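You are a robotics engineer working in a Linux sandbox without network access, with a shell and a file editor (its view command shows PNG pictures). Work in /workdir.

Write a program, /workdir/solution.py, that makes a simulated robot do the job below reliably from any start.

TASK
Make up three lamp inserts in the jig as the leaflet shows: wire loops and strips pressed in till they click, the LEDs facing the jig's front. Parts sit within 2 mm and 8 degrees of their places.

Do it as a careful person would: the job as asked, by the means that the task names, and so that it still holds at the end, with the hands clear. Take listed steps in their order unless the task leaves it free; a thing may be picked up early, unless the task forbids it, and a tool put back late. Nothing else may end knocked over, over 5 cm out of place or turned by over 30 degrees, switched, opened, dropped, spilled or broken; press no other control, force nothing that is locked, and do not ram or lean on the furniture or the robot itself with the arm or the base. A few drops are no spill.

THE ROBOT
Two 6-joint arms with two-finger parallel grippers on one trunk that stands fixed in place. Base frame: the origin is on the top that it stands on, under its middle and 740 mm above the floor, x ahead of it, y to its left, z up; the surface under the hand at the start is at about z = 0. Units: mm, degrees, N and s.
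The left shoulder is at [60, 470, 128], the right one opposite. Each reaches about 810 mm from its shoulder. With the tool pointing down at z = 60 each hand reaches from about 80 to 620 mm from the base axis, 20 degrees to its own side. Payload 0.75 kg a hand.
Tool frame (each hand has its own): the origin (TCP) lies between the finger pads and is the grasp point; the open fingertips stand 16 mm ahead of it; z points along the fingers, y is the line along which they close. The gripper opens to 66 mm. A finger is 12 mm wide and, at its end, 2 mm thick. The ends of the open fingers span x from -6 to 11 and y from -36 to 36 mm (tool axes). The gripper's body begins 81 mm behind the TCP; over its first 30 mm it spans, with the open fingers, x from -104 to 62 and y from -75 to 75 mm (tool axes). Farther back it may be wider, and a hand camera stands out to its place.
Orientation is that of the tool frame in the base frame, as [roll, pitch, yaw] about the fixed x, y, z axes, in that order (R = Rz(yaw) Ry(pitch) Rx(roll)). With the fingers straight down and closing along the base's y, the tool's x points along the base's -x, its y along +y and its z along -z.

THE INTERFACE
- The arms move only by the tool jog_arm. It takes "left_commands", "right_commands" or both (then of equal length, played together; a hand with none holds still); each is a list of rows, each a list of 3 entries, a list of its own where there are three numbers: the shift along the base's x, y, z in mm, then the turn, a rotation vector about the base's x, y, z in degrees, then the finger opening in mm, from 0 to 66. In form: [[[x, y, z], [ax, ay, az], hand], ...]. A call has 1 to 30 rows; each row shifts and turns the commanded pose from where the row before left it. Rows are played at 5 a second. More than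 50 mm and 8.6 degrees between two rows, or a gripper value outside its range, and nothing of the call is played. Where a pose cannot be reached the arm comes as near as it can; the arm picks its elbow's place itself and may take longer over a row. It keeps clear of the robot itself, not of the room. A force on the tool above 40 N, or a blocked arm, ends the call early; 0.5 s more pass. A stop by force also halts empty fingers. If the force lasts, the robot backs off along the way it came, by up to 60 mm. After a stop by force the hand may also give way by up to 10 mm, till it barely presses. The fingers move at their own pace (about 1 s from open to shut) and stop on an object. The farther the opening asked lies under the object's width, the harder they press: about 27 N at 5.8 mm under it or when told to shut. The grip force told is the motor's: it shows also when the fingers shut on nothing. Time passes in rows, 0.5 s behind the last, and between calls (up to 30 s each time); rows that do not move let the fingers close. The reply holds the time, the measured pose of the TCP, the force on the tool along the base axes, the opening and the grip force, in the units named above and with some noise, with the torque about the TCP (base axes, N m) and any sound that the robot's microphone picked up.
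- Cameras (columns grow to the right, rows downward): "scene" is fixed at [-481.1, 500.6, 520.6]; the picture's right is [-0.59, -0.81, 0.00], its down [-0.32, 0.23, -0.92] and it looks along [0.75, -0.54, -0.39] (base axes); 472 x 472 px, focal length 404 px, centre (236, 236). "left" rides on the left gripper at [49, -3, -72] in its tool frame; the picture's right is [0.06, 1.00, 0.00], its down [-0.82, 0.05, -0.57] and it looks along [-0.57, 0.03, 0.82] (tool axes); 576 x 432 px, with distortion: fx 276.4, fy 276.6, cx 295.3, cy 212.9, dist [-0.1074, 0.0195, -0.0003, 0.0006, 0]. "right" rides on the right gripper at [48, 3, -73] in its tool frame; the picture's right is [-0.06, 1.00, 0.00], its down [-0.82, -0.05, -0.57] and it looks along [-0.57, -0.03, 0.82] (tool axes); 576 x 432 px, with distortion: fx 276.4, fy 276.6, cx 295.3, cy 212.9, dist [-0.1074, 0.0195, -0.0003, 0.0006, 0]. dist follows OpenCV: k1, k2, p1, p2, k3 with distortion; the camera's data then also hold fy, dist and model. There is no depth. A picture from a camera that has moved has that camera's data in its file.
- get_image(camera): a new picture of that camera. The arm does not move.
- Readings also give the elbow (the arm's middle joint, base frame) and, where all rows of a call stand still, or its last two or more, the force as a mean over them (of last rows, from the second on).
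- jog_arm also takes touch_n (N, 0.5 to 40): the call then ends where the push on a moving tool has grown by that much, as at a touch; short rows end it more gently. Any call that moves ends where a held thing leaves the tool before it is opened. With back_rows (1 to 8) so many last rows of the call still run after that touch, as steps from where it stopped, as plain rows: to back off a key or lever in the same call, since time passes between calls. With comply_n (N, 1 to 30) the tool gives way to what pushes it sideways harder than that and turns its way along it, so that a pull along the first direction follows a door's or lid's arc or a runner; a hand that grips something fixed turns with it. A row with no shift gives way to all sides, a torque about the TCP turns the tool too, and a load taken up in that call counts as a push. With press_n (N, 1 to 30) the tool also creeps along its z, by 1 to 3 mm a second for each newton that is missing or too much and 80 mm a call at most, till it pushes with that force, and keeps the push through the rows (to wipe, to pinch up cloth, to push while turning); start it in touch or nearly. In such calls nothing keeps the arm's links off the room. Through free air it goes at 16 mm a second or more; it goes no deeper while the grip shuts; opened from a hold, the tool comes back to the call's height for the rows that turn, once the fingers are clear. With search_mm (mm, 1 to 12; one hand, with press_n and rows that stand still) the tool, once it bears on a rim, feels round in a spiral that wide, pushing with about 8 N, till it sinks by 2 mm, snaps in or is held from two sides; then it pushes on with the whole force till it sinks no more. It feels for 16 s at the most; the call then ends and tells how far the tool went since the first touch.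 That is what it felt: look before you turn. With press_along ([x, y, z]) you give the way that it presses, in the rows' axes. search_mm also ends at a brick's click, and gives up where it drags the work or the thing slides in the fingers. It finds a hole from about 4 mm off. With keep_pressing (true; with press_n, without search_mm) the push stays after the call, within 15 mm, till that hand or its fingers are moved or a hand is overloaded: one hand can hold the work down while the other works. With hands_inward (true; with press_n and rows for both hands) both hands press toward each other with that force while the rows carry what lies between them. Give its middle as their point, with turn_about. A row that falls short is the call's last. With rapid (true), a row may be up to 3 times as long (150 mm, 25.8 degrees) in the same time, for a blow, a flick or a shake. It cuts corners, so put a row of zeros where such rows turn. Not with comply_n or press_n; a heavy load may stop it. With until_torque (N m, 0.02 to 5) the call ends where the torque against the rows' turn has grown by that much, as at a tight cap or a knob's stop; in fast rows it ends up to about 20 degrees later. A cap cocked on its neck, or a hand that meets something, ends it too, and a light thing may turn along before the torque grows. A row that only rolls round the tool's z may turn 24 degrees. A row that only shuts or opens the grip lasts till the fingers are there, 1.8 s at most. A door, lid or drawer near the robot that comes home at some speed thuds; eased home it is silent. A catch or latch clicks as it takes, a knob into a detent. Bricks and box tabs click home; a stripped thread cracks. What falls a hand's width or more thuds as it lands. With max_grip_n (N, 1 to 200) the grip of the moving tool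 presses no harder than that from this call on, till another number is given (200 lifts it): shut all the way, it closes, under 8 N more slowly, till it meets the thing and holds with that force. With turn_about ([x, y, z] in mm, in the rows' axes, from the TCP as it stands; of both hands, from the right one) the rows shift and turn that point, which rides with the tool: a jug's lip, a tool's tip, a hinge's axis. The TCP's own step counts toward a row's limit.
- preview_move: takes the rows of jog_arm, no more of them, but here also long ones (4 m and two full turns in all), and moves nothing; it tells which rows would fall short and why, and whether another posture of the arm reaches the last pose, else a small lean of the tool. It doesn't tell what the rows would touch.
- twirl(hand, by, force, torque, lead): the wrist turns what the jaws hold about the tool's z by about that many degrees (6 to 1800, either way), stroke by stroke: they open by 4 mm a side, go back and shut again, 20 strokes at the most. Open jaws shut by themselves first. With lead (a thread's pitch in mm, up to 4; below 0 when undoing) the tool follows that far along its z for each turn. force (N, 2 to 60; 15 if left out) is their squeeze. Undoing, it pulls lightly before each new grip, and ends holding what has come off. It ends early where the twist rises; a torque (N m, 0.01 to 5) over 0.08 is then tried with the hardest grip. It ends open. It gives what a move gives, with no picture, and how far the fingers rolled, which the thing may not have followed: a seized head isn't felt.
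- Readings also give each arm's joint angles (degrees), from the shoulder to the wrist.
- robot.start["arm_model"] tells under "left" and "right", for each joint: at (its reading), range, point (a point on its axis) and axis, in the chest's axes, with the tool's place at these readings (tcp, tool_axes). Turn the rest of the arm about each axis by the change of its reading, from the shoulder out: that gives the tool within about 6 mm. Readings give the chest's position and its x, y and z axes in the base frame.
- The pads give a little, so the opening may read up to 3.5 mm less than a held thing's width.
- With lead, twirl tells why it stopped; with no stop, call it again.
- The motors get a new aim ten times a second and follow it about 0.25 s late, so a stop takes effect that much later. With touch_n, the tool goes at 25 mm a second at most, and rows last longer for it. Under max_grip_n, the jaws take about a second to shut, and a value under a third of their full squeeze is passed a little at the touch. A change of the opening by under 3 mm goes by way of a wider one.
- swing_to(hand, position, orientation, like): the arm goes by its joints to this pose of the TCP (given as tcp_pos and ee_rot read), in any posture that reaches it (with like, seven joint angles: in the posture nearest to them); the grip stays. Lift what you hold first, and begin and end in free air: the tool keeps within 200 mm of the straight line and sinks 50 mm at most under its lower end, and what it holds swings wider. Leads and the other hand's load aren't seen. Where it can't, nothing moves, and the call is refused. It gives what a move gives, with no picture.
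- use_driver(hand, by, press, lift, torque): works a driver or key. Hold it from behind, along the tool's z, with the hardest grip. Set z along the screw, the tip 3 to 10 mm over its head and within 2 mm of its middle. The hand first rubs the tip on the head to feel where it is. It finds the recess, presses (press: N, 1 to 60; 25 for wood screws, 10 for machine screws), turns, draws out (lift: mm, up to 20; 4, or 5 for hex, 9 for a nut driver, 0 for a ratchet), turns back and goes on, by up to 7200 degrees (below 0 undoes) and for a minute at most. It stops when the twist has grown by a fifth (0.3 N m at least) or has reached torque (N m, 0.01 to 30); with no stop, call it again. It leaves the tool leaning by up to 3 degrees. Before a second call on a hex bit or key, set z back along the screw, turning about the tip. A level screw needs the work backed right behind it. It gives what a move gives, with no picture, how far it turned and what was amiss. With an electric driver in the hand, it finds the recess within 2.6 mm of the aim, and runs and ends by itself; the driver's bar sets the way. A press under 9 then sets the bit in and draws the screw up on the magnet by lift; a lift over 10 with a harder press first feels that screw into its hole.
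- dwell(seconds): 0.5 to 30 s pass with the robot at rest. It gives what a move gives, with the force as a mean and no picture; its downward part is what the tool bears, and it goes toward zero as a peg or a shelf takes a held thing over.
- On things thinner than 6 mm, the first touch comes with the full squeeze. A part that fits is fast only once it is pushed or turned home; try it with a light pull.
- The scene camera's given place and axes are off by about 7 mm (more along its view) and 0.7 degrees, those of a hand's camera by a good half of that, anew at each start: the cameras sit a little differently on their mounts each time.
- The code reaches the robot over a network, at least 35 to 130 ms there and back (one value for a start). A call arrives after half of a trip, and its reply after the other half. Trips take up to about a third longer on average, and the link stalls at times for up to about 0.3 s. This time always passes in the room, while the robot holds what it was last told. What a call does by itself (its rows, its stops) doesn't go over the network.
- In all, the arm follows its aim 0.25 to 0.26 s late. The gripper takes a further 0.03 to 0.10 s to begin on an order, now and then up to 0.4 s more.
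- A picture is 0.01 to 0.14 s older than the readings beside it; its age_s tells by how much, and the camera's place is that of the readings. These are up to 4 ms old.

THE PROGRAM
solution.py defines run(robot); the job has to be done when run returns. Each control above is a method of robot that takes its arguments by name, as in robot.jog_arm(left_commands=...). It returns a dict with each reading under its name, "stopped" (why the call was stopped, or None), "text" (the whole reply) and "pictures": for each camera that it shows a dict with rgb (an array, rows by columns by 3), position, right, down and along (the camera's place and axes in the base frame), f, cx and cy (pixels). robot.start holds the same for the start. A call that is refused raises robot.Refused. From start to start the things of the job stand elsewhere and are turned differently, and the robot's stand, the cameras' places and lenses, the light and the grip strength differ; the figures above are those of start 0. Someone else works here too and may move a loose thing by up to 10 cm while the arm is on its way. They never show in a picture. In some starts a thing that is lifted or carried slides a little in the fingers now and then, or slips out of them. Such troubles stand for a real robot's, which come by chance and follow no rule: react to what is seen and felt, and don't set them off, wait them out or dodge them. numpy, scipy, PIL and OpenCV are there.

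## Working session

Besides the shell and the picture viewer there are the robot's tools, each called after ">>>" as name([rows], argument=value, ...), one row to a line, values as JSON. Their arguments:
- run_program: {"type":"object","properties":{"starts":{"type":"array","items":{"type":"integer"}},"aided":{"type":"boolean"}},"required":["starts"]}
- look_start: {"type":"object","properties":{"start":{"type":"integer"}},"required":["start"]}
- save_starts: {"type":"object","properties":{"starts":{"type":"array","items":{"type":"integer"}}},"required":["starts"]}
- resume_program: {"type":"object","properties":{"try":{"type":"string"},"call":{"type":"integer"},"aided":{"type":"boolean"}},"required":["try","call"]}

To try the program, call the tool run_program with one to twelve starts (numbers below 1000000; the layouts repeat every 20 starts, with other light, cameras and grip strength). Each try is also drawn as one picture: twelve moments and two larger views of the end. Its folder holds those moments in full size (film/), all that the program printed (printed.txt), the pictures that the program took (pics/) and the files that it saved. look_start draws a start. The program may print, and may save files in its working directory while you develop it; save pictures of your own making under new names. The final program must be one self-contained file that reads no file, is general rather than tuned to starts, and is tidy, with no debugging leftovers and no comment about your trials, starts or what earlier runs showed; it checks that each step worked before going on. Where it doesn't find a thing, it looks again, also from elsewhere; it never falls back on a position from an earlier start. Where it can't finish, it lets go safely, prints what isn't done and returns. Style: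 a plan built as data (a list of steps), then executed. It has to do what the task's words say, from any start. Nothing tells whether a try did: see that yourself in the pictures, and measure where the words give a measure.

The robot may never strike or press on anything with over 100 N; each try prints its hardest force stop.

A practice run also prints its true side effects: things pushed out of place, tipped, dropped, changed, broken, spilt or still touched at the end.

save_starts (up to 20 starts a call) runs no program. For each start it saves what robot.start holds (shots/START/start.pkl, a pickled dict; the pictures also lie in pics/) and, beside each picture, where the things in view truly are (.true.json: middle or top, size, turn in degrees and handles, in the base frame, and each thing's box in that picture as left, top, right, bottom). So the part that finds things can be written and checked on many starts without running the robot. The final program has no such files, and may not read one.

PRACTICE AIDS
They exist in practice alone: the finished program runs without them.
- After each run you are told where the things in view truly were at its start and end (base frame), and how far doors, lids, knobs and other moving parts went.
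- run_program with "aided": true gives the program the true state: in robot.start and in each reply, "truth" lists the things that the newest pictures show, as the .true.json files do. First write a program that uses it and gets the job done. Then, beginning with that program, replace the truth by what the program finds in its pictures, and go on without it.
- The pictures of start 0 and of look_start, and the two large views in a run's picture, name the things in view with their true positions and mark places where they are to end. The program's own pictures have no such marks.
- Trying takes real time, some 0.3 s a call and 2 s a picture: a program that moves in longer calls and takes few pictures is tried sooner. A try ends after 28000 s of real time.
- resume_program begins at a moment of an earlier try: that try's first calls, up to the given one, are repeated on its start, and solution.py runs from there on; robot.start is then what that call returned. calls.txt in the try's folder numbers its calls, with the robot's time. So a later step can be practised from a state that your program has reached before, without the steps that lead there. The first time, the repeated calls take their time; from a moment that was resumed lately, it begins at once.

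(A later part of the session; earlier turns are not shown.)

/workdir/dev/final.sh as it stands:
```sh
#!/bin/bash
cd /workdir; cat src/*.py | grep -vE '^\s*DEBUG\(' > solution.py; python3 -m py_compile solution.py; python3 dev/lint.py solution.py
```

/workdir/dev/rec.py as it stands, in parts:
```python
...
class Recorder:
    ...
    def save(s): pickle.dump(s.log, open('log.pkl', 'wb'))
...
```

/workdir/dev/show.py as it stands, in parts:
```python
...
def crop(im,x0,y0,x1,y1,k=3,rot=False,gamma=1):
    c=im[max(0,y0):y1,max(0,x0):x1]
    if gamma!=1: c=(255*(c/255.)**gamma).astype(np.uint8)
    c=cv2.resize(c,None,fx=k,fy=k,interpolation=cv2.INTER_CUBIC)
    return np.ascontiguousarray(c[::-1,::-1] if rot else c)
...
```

>>> resume_program(try="062_start219", call=373)

```text
start 219: the program ran to its end; ended at 533 s after 12 calls; force stops 0; side effects: none; picture: runs/068_start219/film.png
truly, at the start (base frame, mm): switch cap middle [180.0, 257.0, 11.0], turned 104.0 degrees; switch cap middle [296.0, 370.0, 11.0], turned -103.0 degrees; switch cap middle [213.0, 420.0, 11.0], turned -174.0 degrees; wire loop middle [289.0, -79.0, 24.0], turned -90.0 degrees; wire loop middle [289.0, -124.0, 24.0], turned -90.0 degrees; light strip middle [417.0, 498.0, 156.0], turned 180.0 degrees; wire loop middle [289.0, -169.0, 24.0], turned -90.0 degrees; wire loop middle [341.0, -79.0, 24.0], turned -90.0 degrees; light strip middle [417.0, 440.0, 156.0], turned 180.0 degrees; wire loop middle [341.0, -124.0, 24.0], turned -90.0 degrees; wire loop middle [341.0, -171.0, 24.0], turned -90.0 degrees; light strip middle [417.0, 382.0, 156.0], turned 180.0 degrees; insert leaflet middle [544.0, 81.0, 133.0], turned -100.0 degrees; led stick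 middle [407.0, -382.0, 44.0], turned -90.0 degrees; battery middle [363.0, -382.0, 35.0], turned -90.0 degrees; white knob middle [270.0, -360.0, 8.0], turned -90.0 degrees
truly, at the end (base frame, mm): switch cap middle [316.0, 60.0, 23.0], turned 178.0 degrees; switch cap middle [316.0, 240.0, 23.0], turned -179.0 degrees; switch cap middle [317.0, 150.0, 23.0], turned 180.0 degrees; wire loop middle [331.0, 240.0, 28.0], turned 1.0 degrees; wire loop middle [331.0, 150.0, 28.0], turned -1.0 degrees; light strip middle [319.0, 60.0, 169.0], turned 178.0 degrees; wire loop middle [331.0, 60.0, 28.0], turned 3.0 degrees; wire loop middle [307.0, 240.0, 28.0], turned 2.0 degrees; light strip middle [319.0, 150.0, 169.0], turned -179.0 degrees; wire loop middle [307.0, 150.0, 28.0], turned -1.0 degrees; wire loop middle [307.0, 60.0, 28.0], turned -3.0 degrees; light strip middle [319.0, 240.0, 169.0], turned -179.0 degrees; led stick middle [407.0, -382.0, 44.0], turned -90.0 degrees; led stick middle [407.0, -430.0, 44.0], turned -90.0 degrees; battery middle [363.0, -382.0, 35.0], turned -90.0 degrees; battery middle [363.0, -430.0, 35.0], turned -90.0 degrees
All three inserts are made up.
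calls 385 pics 13 wall 38 cpu 10
```

```bash
cd /workdir; rm -rf dev/src_068; cp -r src dev/src_068; dev/final.sh; wc solution.py; grep -nE "DEBUG|open\(|pickle|truth|start [0-9]|trial|TODO" solution.py; awk 'length>128' solution.py | wc -l; sed -n 1,70p solution.py
```

```text
unused local votes total
unused local ready bench
2318 lines False
  2317  14790 118558 solution.py
479:        def off(trial):
480:            return ((view.pixels(apply(guess @ nudge(trial), points)) - edge) * outward).sum(1)
482:        twist = least_squares(lambda trial: np.r_[off(trial) * weights * 6 / reach, trial / (6, 6, 6, 0.6, 0.6, 0.6)],
1
import contextlib
import itertools
import re
from functools import cached_property

import cv2
import numpy as np
from scipy.optimize import least_squares
from scipy.spatial.transform import Rotation

# ---------------------------------------------------------------- poses (4 x 4 matrices; mm and degrees)

X, Y, Z = np.eye(3)


def turn(vector):
    return Rotation.from_rotvec(np.array(vector, float), degrees=True).as_matrix()


def turn_of(matrix):
    return Rotation.from_matrix(matrix[:3, :3]).as_rotvec(degrees=True)


def pose(place=(0, 0, 0), rotation=None):
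    result = np.eye(4)
    result[:3, 3] = place
    if rotation is not None:
        result[:3, :3] = rotation
    return result


def flat(x, y, z=0.0, yaw=0.0):
    return pose((x, y, z), turn(Z * yaw))


def nudge(twist):
    return pose(twist[:3], turn(twist[3:]))


def twist_of(matrix):
    return np.r_[matrix[:3, 3], turn_of(matrix)]


def inv(matrix):
    return pose(-matrix[:3, :3].T @ matrix[:3, 3], matrix[:3, :3].T)


def apply(matrix, points):
    return np.asarray(points, float) @ matrix[:3, :3].T + matrix[:3, 3]


def yaw_of(matrix):
    return np.degrees(np.arctan2(matrix[1, 0], matrix[0, 0]))


def norm(vector):
    return float(np.linalg.norm(vector))


def spread(*sigmas):
    return np.diag(np.square(np.array(sigmas, float)))


# ---------------------------------------------------------------- shapes of the parts and fixtures

WOOD, WHITE, SHADE, GREY = (165, 130, 82), (190, 190, 182), (135, 128, 122), (118, 126, 124)
DARK, BLACK, COPPER = (62, 64, 60), (24, 22, 22), (120, 76, 45)
BLUE, NAVY, PLATE, BOARD = (55, 80, 125), (26, 42, 72), (78, 58, 54), (100, 75, 46)
STEEL, RUST = (135, 140, 160), (105, 48, 28)
```

>>> run_program(starts=[224,225,226,227,228,229,230,231,232,233,234,235])

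```text
start 224: the program ran to its end; ended at 520 s after 364 calls; force stops 0; side effects: none; picture: runs/069_start224/film.png
truly, at the start (base frame, mm): switch cap middle [346.0, 219.0, 11.0], turned 146.0 degrees; switch cap middle [241.0, 549.0, 11.0], turned 97.0 degrees; switch cap middle [140.0, 122.0, 11.0], turned -55.0 degrees; wire loop middle [239.0, -79.0, 24.0], turned -90.0 degrees; wire loop middle [239.0, -124.0, 24.0], turned -90.0 degrees; light strip middle [367.0, 498.0, 156.0], turned 180.0 degrees; wire loop middle [239.0, -169.0, 24.0], turned -90.0 degrees; wire loop middle [291.0, -79.0, 24.0], turned -90.0 degrees; light strip middle [367.0, 440.0, 156.0], turned 180.0 degrees; wire loop middle [291.0, -124.0, 24.0], turned -90.0 degrees; wire loop middle [291.0, -171.0, 24.0], turned -90.0 degrees; light strip middle [367.0, 382.0, 156.0], turned 180.0 degrees; insert leaflet middle [518.0, 5.0, 133.0], turned -98.0 degrees; led stick middle [357.0, -382.0, 44.0], turned -90.0 degrees; battery middle [313.0, -382.0, 35.0], turned -90.0 degrees; white knob middle [220.0, -360.0, 8.0], turned -90.0 degrees
truly, at the end (base frame, mm): switch cap middle [267.0, 240.0, 23.0], turned 179.0 degrees; switch cap middle [267.0, 150.0, 23.0], turned 180.0 degrees; switch cap middle [267.0, 60.0, 23.0], turned 180.0 degrees; wire loop middle [281.0, 240.0, 28.0], turned 0.0 degrees; wire loop middle [281.0, 150.0, 28.0], turned 1.0 degrees; light strip middle [269.0, 60.0, 169.0], turned 179.0 degrees; wire loop middle [281.0, 60.0, 28.0], turned -1.0 degrees; wire loop middle [257.0, 240.0, 28.0], turned 0.0 degrees; light strip middle [269.0, 150.0, 169.0], turned 180.0 degrees; wire loop middle [257.0, 150.0, 28.0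], turned -1.0 degrees; wire loop middle [257.0, 60.0, 28.0], turned 0.0 degrees; light strip middle [269.0, 240.0, 169.0], turned -180.0 degrees; led stick middle [357.0, -382.0, 44.0], turned -90.0 degrees; led stick middle [357.0, -430.0, 44.0], turned -90.0 degrees; battery middle [313.0, -382.0, 35.0], turned -90.0 degrees; led stick middle [357.0, -478.0, 44.0], turned -90.0 degrees
All three inserts are made up.

start 225: the program ran to its end; ended at 533 s after 382 calls; force stops 0; side effects: none; picture: runs/069_start225/film.png
truly, at the start (base frame, mm): switch cap middle [122.0, 2.0, 11.0], turned -25.0 degrees; switch cap middle [116.0, 224.0, 11.0], turned -156.0 degrees; wire loop middle [239.0, -229.0, 24.0], turned -90.0 degrees; wire loop middle [239.0, -274.0, 24.0], turned -90.0 degrees; light strip middle [367.0, 348.0, 156.0], turned 180.0 degrees; wire loop middle [239.0, -319.0, 24.0], turned -90.0 degrees; wire loop middle [291.0, -229.0, 24.0], turned -90.0 degrees; light strip middle [367.0, 290.0, 156.0], turned 180.0 degrees; wire loop middle [291.0, -274.0, 24.0], turned -90.0 degrees; wire loop middle [291.0, -321.0, 24.0], turned -90.0 degrees; light strip middle [367.0, 232.0, 156.0], turned 180.0 degrees; insert leaflet middle [519.0, -23.0, 133.0], turned -105.0 degrees; led stick middle [357.0, -532.0, 44.0], turned -90.0 degrees; battery middle [313.0, -532.0, 35.0], turned -90.0 degrees; white knob middle [220.0, -510.0, 8.0], turned -90.0 degrees; led stick middle [357.0, -580.0, 44.0], turned -90.0 degrees
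truly, at the end (base frame, mm): switch cap middle [266.0, 90.0, 23.0], turned 177.0 degrees; switch cap middle [267.0, -90.0, 23.0], turned -178.0 degrees; switch cap middle [266.0, 0.0, 23.0], turned 180.0 degrees; wire loop middle [281.0, 0.0, 28.0], turned 2.0 degrees; wire loop middle [257.0, 90.0, 28.0], turned -2.0 degrees; light strip middle [269.0, -90.0, 169.0], turned -178.0 degrees; wire loop middle [281.0, 89.0, 28.0], turned -1.0 degrees; wire loop middle [257.0, -91.0, 28.0], turned 3.0 degrees; light strip middle [269.0, 0.0, 169.0], turned -179.0 degrees; wire loop middle [281.0, -90.0, 28.0], turned 0.0 degrees; wire loop middle [257.0, 0.0, 28.0], turned -2.0 degrees; light strip middle [269.0, 90.0, 169.0], turned 178.0 degrees; led stick middle [357.0, -532.0, 44.0], turned -90.0 degrees; battery middle [313.0, -532.0, 35.0], turned -90.0 degrees; led stick middle [357.0, -580.0, 44.0], turned -90.0 degrees; battery middle [313.0, -580.0, 35.0], turned -90.0 degrees
cap in the middle ring: the cap isn't seen where it was
All three inserts are made up.

start 226: the program ran to its end; ended at 565 s after 394 calls; force stops 0; side effects: none; picture: runs/069_start226/film.png
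truly, at the start (base frame, mm): switch cap middle [216.0, 164.0, 11.0], turned -124.0 degrees; switch cap middle [337.0, 358.0, 11.0], turned -159.0 degrees; switch cap middle [279.0, 454.0, 11.0], turned -11.0 degrees; light strip middle [417.0, 398.0, 156.0], turned 180.0 degrees; wire loop middle [341.0, -179.0, 24.0], turned -90.0 degrees; light strip middle [417.0, 340.0, 156.0], turned 180.0 degrees; wire loop middle [341.0, -224.0, 24.0], turned -90.0 degrees; wire loop middle [341.0, -271.0, 24.0], turned -90.0 degrees; light strip middle [417.0, 282.0, 156.0], turned 180.0 degrees; led stick middle [407.0, -482.0, 44.0], turned -90.0 degrees; insert leaflet middle [553.0, 23.0, 133.0], turned -79.0 degrees; battery middle [363.0, -482.0, 35.0], turned -90.0 degrees; led stick middle [407.0, -530.0, 44.0], turned -90.0 degrees; battery middle [363.0, -530.0, 35.0], turned -90.0 degrees; led stick middle [407.0, -578.0, 44.0], turned -90.0 degrees; battery middle [363.0, -578.0, 35.0], turned -90.0 degrees
truly, at the end (base frame, mm): switch cap middle [317.0, -40.0, 23.0], turned 180.0 degrees; switch cap middle [317.0, 50.0, 23.0], turned 178.0 degrees; switch cap middle [317.0, 140.0, 23.0], turned -179.0 degrees; wire loop middle [307.0, 51.0, 28.0], turned -2.0 degrees; wire loop middle [331.0, 141.0, 28.0], turned 1.0 degrees; light strip middle [319.0, -40.0, 169.0], turned -179.0 degrees; wire loop middle [331.0, 50.0, 28.0], turned 0.0 degrees; wire loop middle [307.0, -40.0, 28.0], turned 0.0 degrees; light strip middle [319.0, 50.0, 169.0], turned 178.0 degrees; wire loop middle [307.0, 140.0, 28.0], turned 1.0 degrees; wire loop middle [331.0, -40.0, 28.0], turned -1.0 degrees; light strip middle [319.0, 140.0, 169.0], turned -179.0 degrees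; led stick middle [407.0, -482.0, 44.0], turned -90.0 degrees; battery middle [363.0, -482.0, 35.0], turned -90.0 degrees; led stick middle [407.0, -530.0, 44.0], turned -90.0 degrees; battery middle [363.0, -530.0, 35.0], turned -90.0 degrees
All three inserts are made up.

start 227: the program ran to its end; ended at 530 s after 387 calls; force stops 0; side effects: none; picture: runs/069_start227/film.png
truly, at the start (base frame, mm): switch cap middle [338.0, 368.0, 11.0], turned -137.0 degrees; switch cap middle [107.0, 269.0, 11.0], turned -2.0 degrees; switch cap middle [190.0, 153.0, 11.0], turned -69.0 degrees; wire loop middle [289.0, -229.0, 24.0], turned -90.0 degrees; wire loop middle [289.0, -274.0, 24.0], turned -90.0 degrees; light strip middle [417.0, 348.0, 156.0], turned 180.0 degrees; wire loop middle [289.0, -319.0, 24.0], turned -90.0 degrees; wire loop middle [341.0, -229.0, 24.0], turned -90.0 degrees; light strip middle [417.0, 290.0, 156.0], turned 180.0 degrees; wire loop middle [341.0, -274.0, 24.0], turned -90.0 degrees; wire loop middle [341.0, -321.0, 24.0], turned -90.0 degrees; light strip middle [417.0, 232.0, 156.0], turned 180.0 degrees; insert leaflet middle [547.0, -48.0, 133.0], turned -89.0 degrees; led stick middle [407.0, -532.0, 44.0], turned -90.0 degrees; battery middle [363.0, -532.0, 35.0], turned -90.0 degrees; white knob middle [270.0, -510.0, 8.0], turned -90.0 degrees
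truly, at the end (base frame, mm): switch cap middle [316.0, 0.0, 23.0], turned 180.0 degrees; switch cap middle [317.0, 90.0, 23.0], turned -179.0 degrees; switch cap middle [316.0, -90.0, 23.0], turned 180.0 degrees; wire loop middle [307.0, 0.0, 28.0], turned -1.0 degrees; wire loop middle [332.0, 90.0, 28.0], turned 6.0 degrees; light strip middle [319.0, -90.0, 169.0], turned 180.0 degrees; wire loop middle [331.0, 0.0, 28.0], turned 0.0 degrees; wire loop middle [307.0, -90.0, 28.0], turned 0.0 degrees; light strip middle [319.0, 0.0, 169.0], turned -179.0 degrees; wire loop middle [308.0, 90.0, 28.0], turned -1.0 degrees; wire loop middle [331.0, -90.0, 28.0], turned 0.0 degrees; light strip middle [320.0, 90.0, 169.0], turned -179.0 degrees; led stick middle [407.0, -532.0, 44.0], turned -90.0 degrees; battery middle [363.0, -532.0, 35.0], turned -90.0 degrees; white knob middle [270.0, -510.0, 8.0], turned -90.0 degrees; led stick middle [407.0, -580.0, 44.0], turned -90.0 degrees
All three inserts are made up.

start 228: the program ran to its end; ended at 499 s after 352 calls; force stops 0; side effects: none; picture: runs/069_start228/film.png
truly, at the start (base frame, mm): switch cap middle [179.0, 67.0, 11.0], turned -101.0 degrees; switch cap middle [553.0, 399.0, 11.0], turned -70.0 degrees; switch cap middle [169.0, 142.0, 11.0], turned -160.0 degrees; wire loop middle [289.0, -129.0, 24.0], turned -90.0 degrees; wire loop middle [289.0, -174.0, 24.0], turned -90.0 degrees; light strip middle [417.0, 448.0, 156.0], turned 180.0 degrees; wire loop middle [289.0, -219.0, 24.0], turned -90.0 degrees; wire loop middle [341.0, -129.0, 24.0], turned -90.0 degrees; light strip middle [417.0, 390.0, 156.0], turned 180.0 degrees; wire loop middle [341.0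, -174.0, 24.0], turned -90.0 degrees; wire loop middle [341.0, -221.0, 24.0], turned -90.0 degrees; light strip middle [417.0, 332.0, 156.0], turned 180.0 degrees; insert leaflet middle [562.0, 72.0, 133.0], turned -92.0 degrees; led stick middle [407.0, -432.0, 44.0], turned -90.0 degrees; battery middle [363.0, -432.0, 35.0], turned -90.0 degrees; white knob middle [270.0, -410.0, 8.0], turned -90.0 degrees
truly, at the end (base frame, mm): switch cap middle [317.0, 190.0, 23.0], turned 179.0 degrees; switch cap middle [316.0, 100.0, 23.0], turned 180.0 degrees; switch cap middle [316.0, 10.0, 23.0], turned 179.0 degrees; wire loop middle [331.0, 10.0, 28.0], turned 0.0 degrees; wire loop middle [331.0, 190.0, 28.0], turned -2.0 degrees; light strip middle [319.0, 10.0, 169.0], turned 178.0 degrees; wire loop middle [331.0, 100.0, 28.0], turned 1.0 degrees; wire loop middle [307.0, 11.0, 28.0], turned 0.0 degrees; light strip middle [319.0, 100.0, 169.0], turned 180.0 degrees; wire loop middle [307.0, 191.0, 28.0], turned -1.0 degrees; wire loop middle [307.0, 100.0, 28.0], turned 0.0 degrees; light strip middle [319.0, 190.0, 169.0], turned 179.0 degrees; led stick middle [407.0, -432.0, 44.0], turned -90.0 degrees; battery middle [363.0, -432.0, 35.0], turned -90.0 degrees; led stick middle [407.0, -480.0, 44.0], turned -90.0 degrees; battery middle [363.0, -480.0, 35.0], turned -90.0 degrees
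All three inserts are made up.

start 229: the program ran to its end; ended at 521 s after 358 calls; force stops 0; side effects: none; picture: runs/069_start229/film.png
truly, at the start (base frame, mm): switch cap middle [148.0, 154.0, 11.0], turned 15.0 degrees; switch cap middle [468.0, 431.0, 11.0], turned -90.0 degrees; switch cap middle [190.0, 415.0, 11.0], turned 179.0 degrees; light strip middle [367.0, 448.0, 156.0], turned 180.0 degrees; wire loop middle [291.0, -129.0, 24.0], turned -90.0 degrees; light strip middle [367.0, 390.0, 156.0], turned 180.0 degrees; wire loop middle [291.0, -174.0, 24.0], turned -90.0 degrees; wire loop middle [291.0, -221.0, 24.0], turned -90.0 degrees; light strip middle [367.0, 332.0, 156.0], turned 180.0 degrees; led stick middle [357.0, -432.0, 44.0], turned -90.0 degrees; led stick middle [357.0, -480.0, 44.0], turned -90.0 degrees; insert leaflet middle [546.0, 138.0, 133.0], turned -90.0 degrees; battery middle [313.0, -432.0, 35.0], turned -90.0 degrees; battery middle [313.0, -480.0, 35.0], turned -90.0 degrees; led stick middle [357.0, -528.0, 44.0], turned -90.0 degrees; black knob middle [220.0, -470.0, 8.0], turned -90.0 degrees
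truly, at the end (base frame, mm): switch cap middle [267.0, 10.0, 23.0], turned -180.0 degrees; switch cap middle [266.0, 190.0, 23.0], turned 180.0 degrees; switch cap middle [267.0, 100.0, 23.0], turned 179.0 degrees; wire loop middle [281.0, 100.0, 28.0], turned -1.0 degrees; wire loop middle [281.0, 190.0, 28.0], turned -1.0 degrees; light strip middle [269.0, 10.0, 169.0], turned -180.0 degrees; wire loop middle [257.0, 100.0, 28.0], turned -1.0 degrees; wire loop middle [257.0, 10.0, 28.0], turned 2.0 degrees; light strip middle [269.0, 100.0, 169.0], turned 180.0 degrees; wire loop middle [257.0, 190.0, 28.0], turned 0.0 degrees; wire loop middle [281.0, 10.0, 28.0], turned 0.0 degrees; light strip middle [269.0, 190.0, 169.0], turned -180.0 degrees; led stick middle [357.0, -432.0, 44.0], turned -90.0 degrees; battery middle [313.0, -432.0, 35.0], turned -90.0 degrees; led stick middle [357.0, -480.0, 44.0], turned -90.0 degrees; battery middle [313.0, -480.0, 35.0], turned -90.0 degrees
All three inserts are made up.

start 230: the program ran to its end; ended at 512 s after 354 calls; force stops 0; side effects: none; picture: runs/069_start230/film.png
truly, at the start (base frame, mm): switch cap middle [419.0, 145.0, 11.0], turned 151.0 degrees; switch cap middle [332.0, 291.0, 11.0], turned 103.0 degrees; switch cap middle [439.0, 229.0, 11.0], turned -80.0 degrees; wire loop middle [289.0, -129.0, 24.0], turned -90.0 degrees; wire loop middle [289.0, -174.0, 24.0], turned -90.0 degrees; light strip middle [417.0, 448.0, 156.0], turned 180.0 degrees; wire loop middle [289.0, -219.0, 24.0], turned -90.0 degrees; wire loop middle [341.0, -129.0, 24.0], turned -90.0 degrees; light strip middle [417.0, 390.0, 156.0], turned 180.0 degrees; wire loop middle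 [341.0, -174.0, 24.0], turned -90.0 degrees; wire loop middle [341.0, -221.0, 24.0], turned -90.0 degrees; light strip middle [417.0, 332.0, 156.0], turned 180.0 degrees; insert leaflet middle [591.0, 163.0, 133.0], turned -92.0 degrees; battery middle [363.0, -432.0, 35.0], turned -90.0 degrees; white knob middle [270.0, -410.0, 8.0], turned -90.0 degrees; battery middle [363.0, -480.0, 35.0], turned -90.0 degrees
truly, at the end (base frame, mm): switch cap middle [316.0, 190.0, 23.0], turned -179.0 degrees; switch cap middle [317.0, 10.0, 23.0], turned 178.0 degrees; switch cap middle [316.0, 100.0, 23.0], turned 179.0 degrees; wire loop middle [332.0, 10.0, 28.0], turned 0.0 degrees; wire loop middle [331.0, 191.0, 28.0], turned 0.0 degrees; light strip middle [320.0, 10.0, 169.0], turned 177.0 degrees; wire loop middle [331.0, 100.0, 28.0], turned 0.0 degrees; wire loop middle [308.0, 10.0, 28.0], turned -1.0 degrees; light strip middle [319.0, 100.0, 169.0], turned 179.0 degrees; wire loop middle [307.0, 190.0, 28.0], turned -1.0 degrees; wire loop middle [307.0, 101.0, 28.0], turned -2.0 degrees; light strip middle [319.0, 190.0, 169.0], turned 180.0 degrees; led stick middle [407.0, -432.0, 44.0], turned -90.0 degrees; battery middle [363.0, -432.0, 35.0], turned -90.0 degrees; led stick middle [407.0, -480.0, 44.0], turned -90.0 degrees; battery middle [363.0, -480.0, 35.0], turned -90.0 degrees
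All three inserts are made up.

start 231: the program ran to its end; ended at 606 s after 437 calls; force stops 0; side effects: none; picture: runs/069_start231/film.png
truly, at the start (base frame, mm): switch cap middle [564.0, 252.0, 11.0], turned 65.0 degrees; switch cap middle [415.0, 70.0, 11.0], turned 17.0 degrees; switch cap middle [183.0, -50.0, 11.0], turned 122.0 degrees; wire loop middle [289.0, -229.0, 24.0], turned -90.0 degrees; wire loop middle [289.0, -274.0, 24.0], turned -90.0 degrees; light strip middle [417.0, 348.0, 156.0], turned 180.0 degrees; wire loop middle [289.0, -319.0, 24.0], turned -90.0 degrees; wire loop middle [341.0, -229.0, 24.0], turned -90.0 degrees; light strip middle [417.0, 290.0, 156.0], turned 180.0 degrees; wire loop middle [341.0, -274.0, 24.0], turned -90.0 degrees; wire loop middle [341.0, -321.0, 24.0], turned -90.0 degrees; light strip middle [417.0, 232.0, 156.0], turned 180.0 degrees; insert leaflet middle [585.0, -99.0, 133.0], turned -86.0 degrees; led stick middle [407.0, -532.0, 44.0], turned -90.0 degrees; battery middle [363.0, -532.0, 35.0], turned -90.0 degrees; white knob middle [270.0, -510.0, 8.0], turned -90.0 degrees
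truly, at the end (base frame, mm): switch cap middle [317.0, 0.0, 23.0], turned -180.0 degrees; switch cap middle [316.0, 90.0, 23.0], turned 180.0 degrees; switch cap middle [316.0, -90.0, 23.0], turned 178.0 degrees; wire loop middle [332.0, 0.0, 28.0], turned 4.0 degrees; wire loop middle [331.0, 90.0, 28.0], turned -2.0 degrees; light strip middle [319.0, -90.0, 169.0], turned 179.0 degrees; wire loop middle [307.0, 91.0, 28.0], turned -1.0 degrees; wire loop middle [307.0, -89.0, 28.0], turned -1.0 degrees; light strip middle [320.0, 0.0, 169.0], turned -180.0 degrees; wire loop middle [331.0, -90.0, 28.0], turned -1.0 degrees; wire loop middle [308.0, 0.0, 28.0], turned -2.0 degrees; light strip middle [319.0, 90.0, 169.0], turned 180.0 degrees; led stick middle [407.0, -532.0, 44.0], turned -90.0 degrees; battery middle [363.0, -532.0, 35.0], turned -90.0 degrees; white knob middle [270.0, -510.0, 8.0], turned -90.0 degrees; led stick middle [407.0, -580.0, 44.0], turned -90.0 degrees
cap in the middle ring: the cap's tab is on its other side
All three inserts are made up.

start 232: the program ran to its end; ended at 533 s after 358 calls; force stops 0; side effects: none; picture: runs/069_start232/film.png
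truly, at the start (base frame, mm): switch cap middle [232.0, 406.0, 11.0], turned -134.0 degrees; switch cap middle [427.0, 254.0, 11.0], turned 134.0 degrees; switch cap middle [-15.0, 329.0, 11.0], turned -173.0 degrees; light strip middle [317.0, 348.0, 156.0], turned 180.0 degrees; wire loop middle [241.0, -229.0, 24.0], turned -90.0 degrees; light strip middle [317.0, 290.0, 156.0], turned 180.0 degrees; light strip middle [317.0, 232.0, 156.0], turned 180.0 degrees; led stick middle [307.0, -532.0, 44.0], turned -90.0 degrees; insert leaflet middle [483.0, -133.0, 133.0], turned -82.0 degrees; led stick middle [307.0, -580.0, 44.0], turned -90.0 degrees; led stick middle [307.0, -628.0, 44.0], turned -90.0 degrees; battery middle [263.0, -580.0, 35.0], turned -90.0 degrees; lantern leaflet middle [484.0, -830.0, 133.0], turned -90.0 degrees
truly, at the end (base frame, mm): switch cap middle [217.0, 90.0, 23.0], turned -180.0 degrees; switch cap middle [217.0, 0.0, 23.0], turned -180.0 degrees; switch cap middle [217.0, -90.0, 23.0], turned 179.0 degrees; wire loop middle [231.0, 0.0, 28.0], turned 0.0 degrees; wire loop middle [207.0, 90.0, 28.0], turned 1.0 degrees; light strip middle [219.0, -90.0, 169.0], turned 178.0 degrees; wire loop middle [231.0, 90.0, 28.0], turned -3.0 degrees; wire loop middle [207.0, -90.0, 28.0], turned -1.0 degrees; light strip middle [219.0, 0.0, 169.0], turned -179.0 degrees; wire loop middle [231.0, -90.0, 28.0], turned 1.0 degrees; wire loop middle [207.0, 0.0, 28.0], turned -2.0 degrees; light strip middle [219.0, 90.0, 169.0], turned -179.0 degrees; led stick middle [307.0, -532.0, 44.0], turned -90.0 degrees; battery middle [263.0, -532.0, 35.0], turned -90.0 degrees; led stick middle [307.0, -580.0, 44.0], turned -90.0 degrees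; battery middle [263.0, -580.0, 35.0], turned -90.0 degrees
All three inserts are made up.

start 233: the program ran to its end; ended at 526 s after 384 calls; force stops 0; side effects: none; picture: runs/069_start233/film.png
truly, at the start (base frame, mm): switch cap middle [428.0, 71.0, 11.0], turned -106.0 degrees; switch cap middle [215.0, 253.0, 11.0], turned 112.0 degrees; switch cap middle [144.0, 76.0, 11.0], turned 18.0 degrees; wire loop middle [289.0, -179.0, 24.0], turned -90.0 degrees; wire loop middle [289.0, -224.0, 24.0], turned -90.0 degrees; light strip middle [417.0, 398.0, 156.0], turned 180.0 degrees; wire loop middle [289.0, -269.0, 24.0], turned -90.0 degrees; wire loop middle [341.0, -179.0, 24.0], turned -90.0 degrees; light strip middle [417.0, 340.0, 156.0], turned 180.0 degrees; wire loop middle [341.0, -224.0, 24.0], turned -90.0 degrees; wire loop middle [341.0, -271.0, 24.0], turned -90.0 degrees; light strip middle [417.0, 282.0, 156.0], turned 180.0 degrees; insert leaflet middle [600.0, 47.0, 133.0], turned -93.0 degrees; led stick middle [407.0, -482.0, 44.0], turned -90.0 degrees; battery middle [363.0, -482.0, 35.0], turned -90.0 degrees; white knob middle [270.0, -460.0, 8.0], turned -90.0 degrees
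truly, at the end (base frame, mm): switch cap middle [317.0, 50.0, 23.0], turned -179.0 degrees; switch cap middle [317.0, 140.0, 23.0], turned 178.0 degrees; switch cap middle [317.0, -40.0, 23.0], turned -180.0 degrees; wire loop middle [307.0, 50.0, 28.0], turned 2.0 degrees; wire loop middle [331.0, 140.0, 28.0], turned 1.0 degrees; light strip middle [319.0, -40.0, 169.0], turned -180.0 degrees; wire loop middle [331.0, 50.0, 28.0], turned -1.0 degrees; wire loop middle [307.0, -40.0, 28.0], turned 0.0 degrees; light strip middle [319.0, 50.0, 169.0], turned -179.0 degrees; wire loop middle [307.0, 140.0, 28.0], turned -2.0 degrees; wire loop middle [331.0, -40.0, 28.0], turned 2.0 degrees; light strip middle [319.0, 140.0, 169.0], turned 179.0 degrees; led stick middle [407.0, -482.0, 44.0], turned -90.0 degrees; battery middle [363.0, -482.0, 35.0], turned -90.0 degrees; led stick middle [407.0, -530.0, 44.0], turned -90.0 degrees; battery middle [363.0, -530.0, 35.0], turned -90.0 degrees
All three inserts are made up.

start 234: the program ran to its end; ended at 542 s after 372 calls; force stops 0; side effects: none; picture: runs/069_start234/film.png
truly, at the start (base frame, mm): switch cap middle [99.0, 11.0, 11.0], turned 110.0 degrees; switch cap middle [128.0, 176.0, 11.0], turned 56.0 degrees; wire loop middle [239.0, -179.0, 24.0], turned -90.0 degrees; wire loop middle [239.0, -224.0, 24.0], turned -90.0 degrees; light strip middle [367.0, 398.0, 156.0], turned 180.0 degrees; wire loop middle [239.0, -269.0, 24.0], turned -90.0 degrees; wire loop middle [291.0, -179.0, 24.0], turned -90.0 degrees; light strip middle [367.0, 340.0, 156.0], turned 180.0 degrees; wire loop middle [291.0, -224.0, 24.0], turned -90.0 degrees; wire loop middle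 [291.0, -271.0, 24.0], turned -90.0 degrees; light strip middle [367.0, 282.0, 156.0], turned 180.0 degrees; insert leaflet middle [498.0, -27.0, 133.0], turned -92.0 degrees; led stick middle [357.0, -482.0, 44.0], turned -90.0 degrees; battery middle [313.0, -482.0, 35.0], turned -90.0 degrees; white knob middle [220.0, -460.0, 8.0], turned -90.0 degrees; led stick middle [357.0, -530.0, 44.0], turned -90.0 degrees
truly, at the end (base frame, mm): switch cap middle [266.0, 50.0, 23.0], turned 180.0 degrees; switch cap middle [266.0, 140.0, 23.0], turned 179.0 degrees; switch cap middle [267.0, -40.0, 23.0], turned -179.0 degrees; wire loop middle [257.0, 50.0, 28.0], turned 0.0 degrees; wire loop middle [281.0, 140.0, 28.0], turned 0.0 degrees; light strip middle [270.0, -40.0, 169.0], turned -179.0 degrees; wire loop middle [281.0, 50.0, 28.0], turned 2.0 degrees; wire loop middle [258.0, -40.0, 28.0], turned 1.0 degrees; light strip middle [269.0, 50.0, 169.0], turned 180.0 degrees; wire loop middle [257.0, 141.0, 28.0], turned 0.0 degrees; wire loop middle [282.0, -40.0, 28.0], turned 1.0 degrees; light strip middle [269.0, 140.0, 169.0], turned 179.0 degrees; led stick middle [357.0, -482.0, 44.0], turned -90.0 degrees; battery middle [313.0, -482.0, 35.0], turned -90.0 degrees; led stick middle [357.0, -530.0, 44.0], turned -90.0 degrees; battery middle [313.0, -530.0, 35.0], turned -90.0 degrees
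cap in the right ring: the cap isn't seen where it was
cap in the middle ring: no hand can take the cap there
All three inserts are made up.

start 235: the program ran to its end; ended at 516 s after 366 calls; force stops 0; side effects: none; picture: runs/069_start235/film.png
truly, at the start (base frame, mm): switch cap middle [260.0, 236.0, 11.0], turned 89.0 degrees; switch cap middle [87.0, 107.0, 11.0], turned 49.0 degrees; switch cap middle [217.0, 384.0, 11.0], turned 96.0 degrees; wire loop middle [289.0, -229.0, 24.0], turned -90.0 degrees; wire loop middle [289.0, -274.0, 24.0], turned -90.0 degrees; light strip middle [417.0, 348.0, 156.0], turned 180.0 degrees; wire loop middle [289.0, -319.0, 24.0], turned -90.0 degrees; wire loop middle [341.0, -229.0, 24.0], turned -90.0 degrees; light strip middle [417.0, 290.0, 156.0], turned 180.0 degrees; wire loop middle [341.0, -274.0, 24.0], turned -90.0 degrees; wire loop middle [341.0, -321.0, 24.0], turned -90.0 degrees; light strip middle [417.0, 232.0, 156.0], turned 180.0 degrees; led stick middle [407.0, -532.0, 44.0], turned -90.0 degrees; battery middle [363.0, -532.0, 35.0], turned -90.0 degrees; led stick middle [407.0, -580.0, 44.0], turned -90.0 degrees; battery middle [363.0, -580.0, 35.0], turned -90.0 degrees
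truly, at the end (base frame, mm): switch cap middle [317.0, 90.0, 23.0], turned 179.0 degrees; switch cap middle [316.0, -90.0, 23.0], turned 179.0 degrees; switch cap middle [316.0, 0.0, 23.0], turned 179.0 degrees; wire loop middle [331.0, 0.0, 28.0], turned 1.0 degrees; wire loop middle [331.0, 90.0, 28.0], turned -1.0 degrees; light strip middle [319.0, -90.0, 169.0], turned 180.0 degrees; wire loop middle [307.0, 90.0, 28.0], turned -2.0 degrees; wire loop middle [307.0, -89.0, 28.0], turned 0.0 degrees; light strip middle [319.0, 0.0, 169.0], turned 178.0 degrees; wire loop middle [331.0, -90.0, 28.0], turned -1.0 degrees; wire loop middle [307.0, 1.0, 28.0], turned -1.0 degrees; light strip middle [319.0, 90.0, 169.0], turned 179.0 degrees; led stick middle [407.0, -532.0, 44.0], turned -90.0 degrees; battery middle [363.0, -532.0, 35.0], turned -90.0 degrees; white knob middle [270.0, -510.0, 8.0], turned -90.0 degrees; led stick middle [407.0, -580.0, 44.0], turned -90.0 degrees
cap in the right ring: the fingers didn't get hold of the cap
All three inserts are made up.
```

```bash
cd /workdir; awk 'length>128 {print FILENAME": "FNR": "$0}' solution.py; cmp solution.py runs/069_start235/solution.py && echo same; tail -n 5 runs/069_start2{25,31,34,35}/printed.txt; python3 - <<'E'
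from PIL import Image
import glob
fs=sorted(glob.glob('/workdir/runs/069_start*/film.png'))
W=Image.new('RGB',(4*400,3*400))
for n,f in enumerate(fs):
    W.paste(Image.open(f).convert('RGB').crop((120,600,520,1000)),(n%4*400,n//4*400))
W.save('/workdir/view/ends.png')
E
ls runs/069_start235 runs/069_start235/film
```

```text
solution.py: 1774:     places = np.array([flat(*place) for place in itertools.product((150, 200, 250), (-70, 0, 70), (70, 150), range(0, 360, 15))])
same
==> runs/069_start225/printed.txt <==
cap in the middle ring: the cap isn't seen where it was
All three inserts are made up.

==> runs/069_start231/printed.txt <==
cap in the middle ring: the cap's tab is on its other side
All three inserts are made up.

==> runs/069_start234/printed.txt <==
cap in the right ring: the cap isn't seen where it was
cap in the middle ring: no hand can take the cap there
All three inserts are made up.

==> runs/069_start235/printed.txt <==
cap in the right ring: the fingers didn't get hold of the cap
All three inserts are made up.
runs/069_start235:
calls.txt
film
film.png
pics
printed.txt
solution.py

runs/069_start235/film:
00_0s.png
01_30s.png
02_63s.png
03_82s.png
04_107s.png
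05_141s.png
06_180s.png
07_225s.png
08_281s.png
09_336s.png
10_423s.png
11_516s.png
```

View /workdir/view/ends.png

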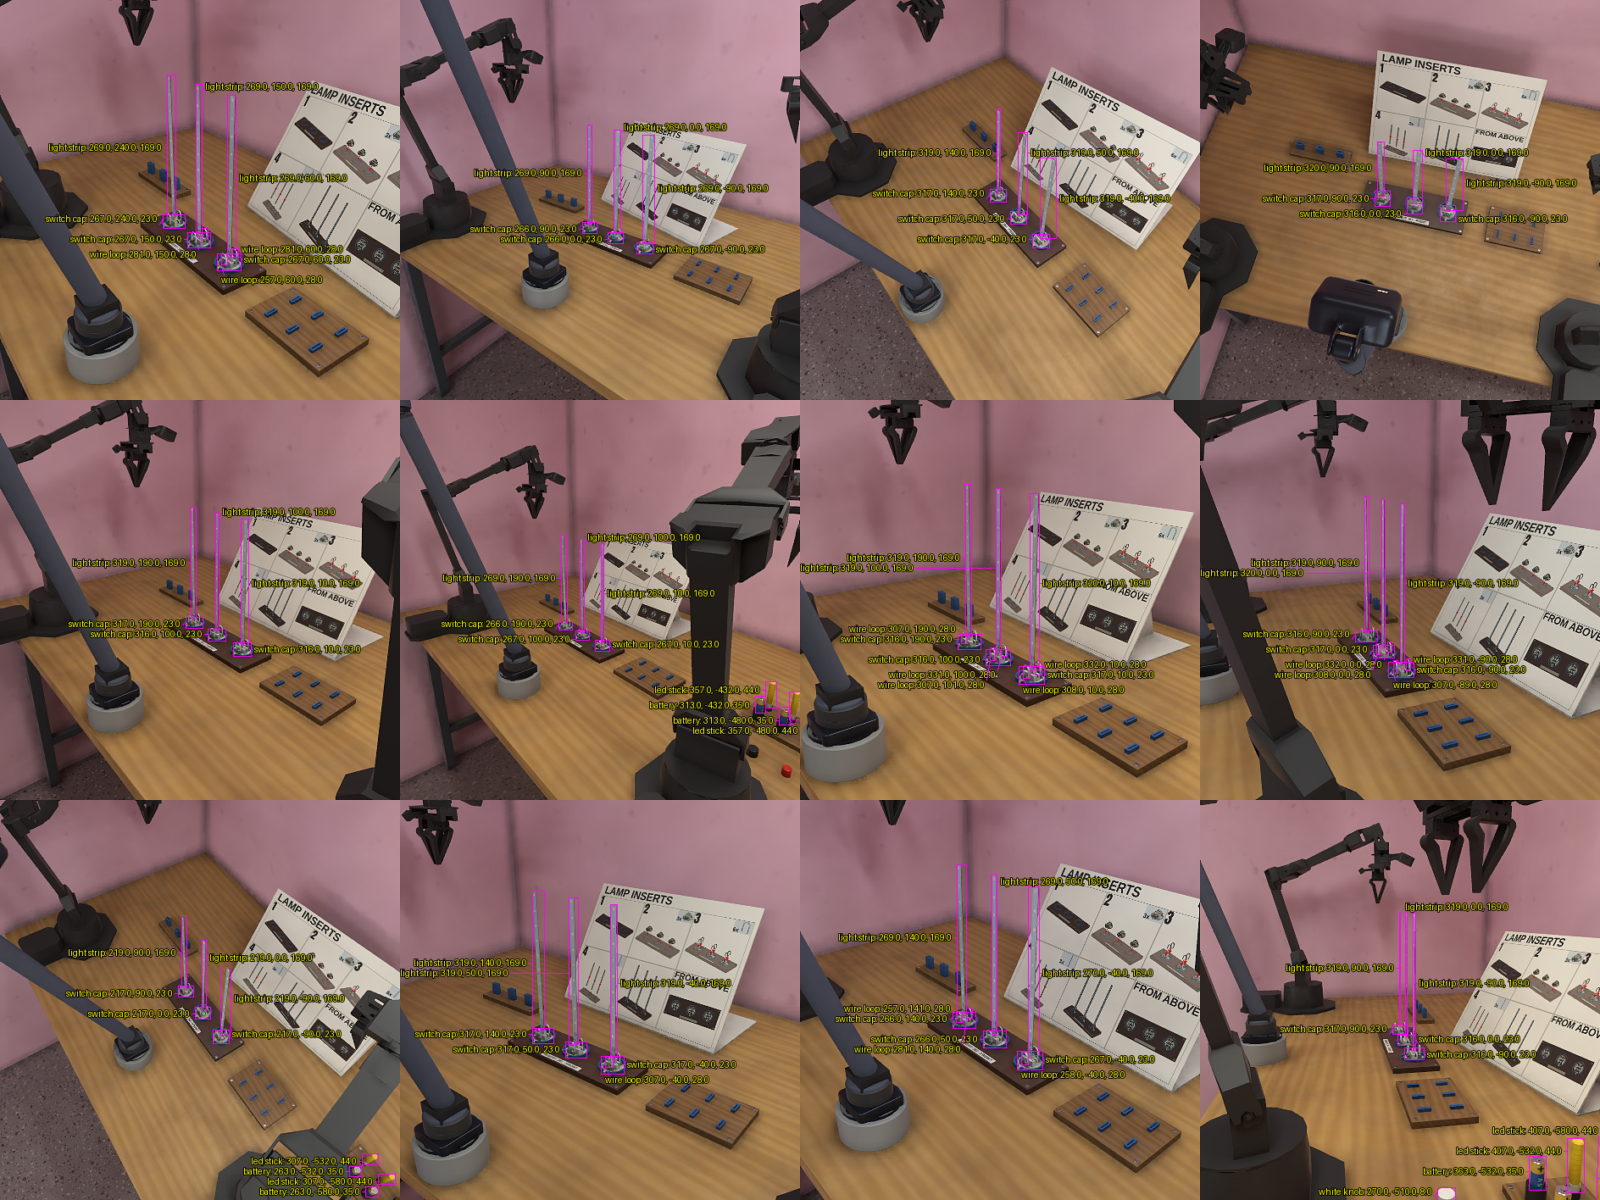

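```bash
cd /workdir; sed -n 15,50p runs/069_start235/calls.txt | tr '\n' ';'; echo; python3 - <<'E'
from PIL import Image, ImageDraw
import glob,os
fs=sorted(glob.glob('/workdir/runs/069_start235/pics/*.png'))
print([os.path.basename(f) for f in fs[:26]])
fs=fs[10:22]
W=Image.new('RGB',(4*400,3*300))
for n,f in enumerate(fs):
    im=Image.open(f).convert('RGB').resize((400,300)); ImageDraw.Draw(im).text((4,4),os.path.basename(f),fill=(255,255,0))
    W.paste(im,(n%4*400,n//4*300))
W.save('/workdir/view/a.png')
E
```

```text
15 25.2 s jog_arm;16 25.3 s get_image;17 30.2 s jog_arm;18 30.3 s get_image;19 43.9 s jog_arm;20 44.0 s get_image;21 45.8 s jog_arm;22 45.9 s get_image;23 47.4 s jog_arm;24 48.6 s jog_arm;25 49.5 s jog_arm;26 51.7 s jog_arm;27 57.9 s jog_arm;28 57.9 s get_image;29 59.9 s jog_arm;30 59.9 s get_image;31 61.5 s jog_arm;32 62.5 s jog_arm;33 63.4 s jog_arm;34 64.4 s jog_arm;35 66.1 s jog_arm;36 70.7 s jog_arm;37 70.8 s get_image;38 73.2 s jog_arm;39 74.2 s jog_arm;40 74.2 s get_image;41 75.7 s jog_arm;42 76.6 s jog_arm;43 77.6 s jog_arm;44 78.5 s jog_arm;45 79.5 s jog_arm;46 80.4 s jog_arm;47 81.4 s jog_arm;48 82.3 s jog_arm;49 83.3 s jog_arm;50 85.4 s jog_arm;
['000_left.png', '000_right.png', '000_scene.png', '007_left.png', '009_left.png', '012_left.png', '014_left.png', '017_right.png', '019_right.png', '022_right.png', '025_right.png', '027_right.png', '035_right.png', '037_right.png', '046_right.png', '049_right.png', '062_right.png', '065_left.png', '067_left.png', '076_left.png', '080_left.png', '095_left.png', '097_left.png', '099_left.png', '109_left.png', '112_left.png']
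```

View /workdir/view/a.png

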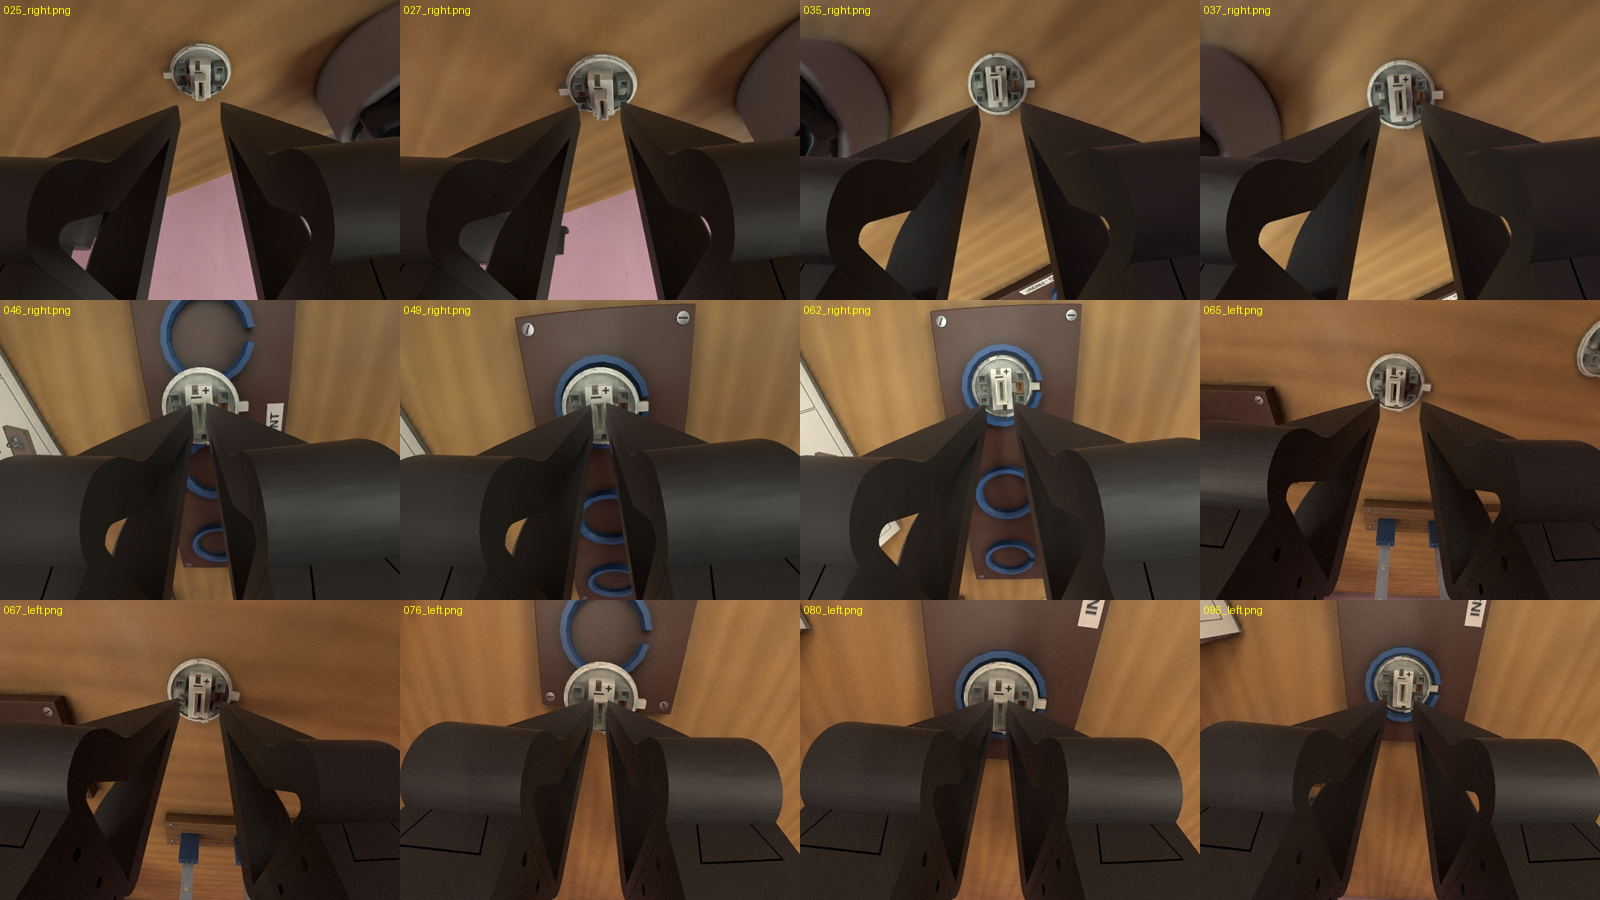

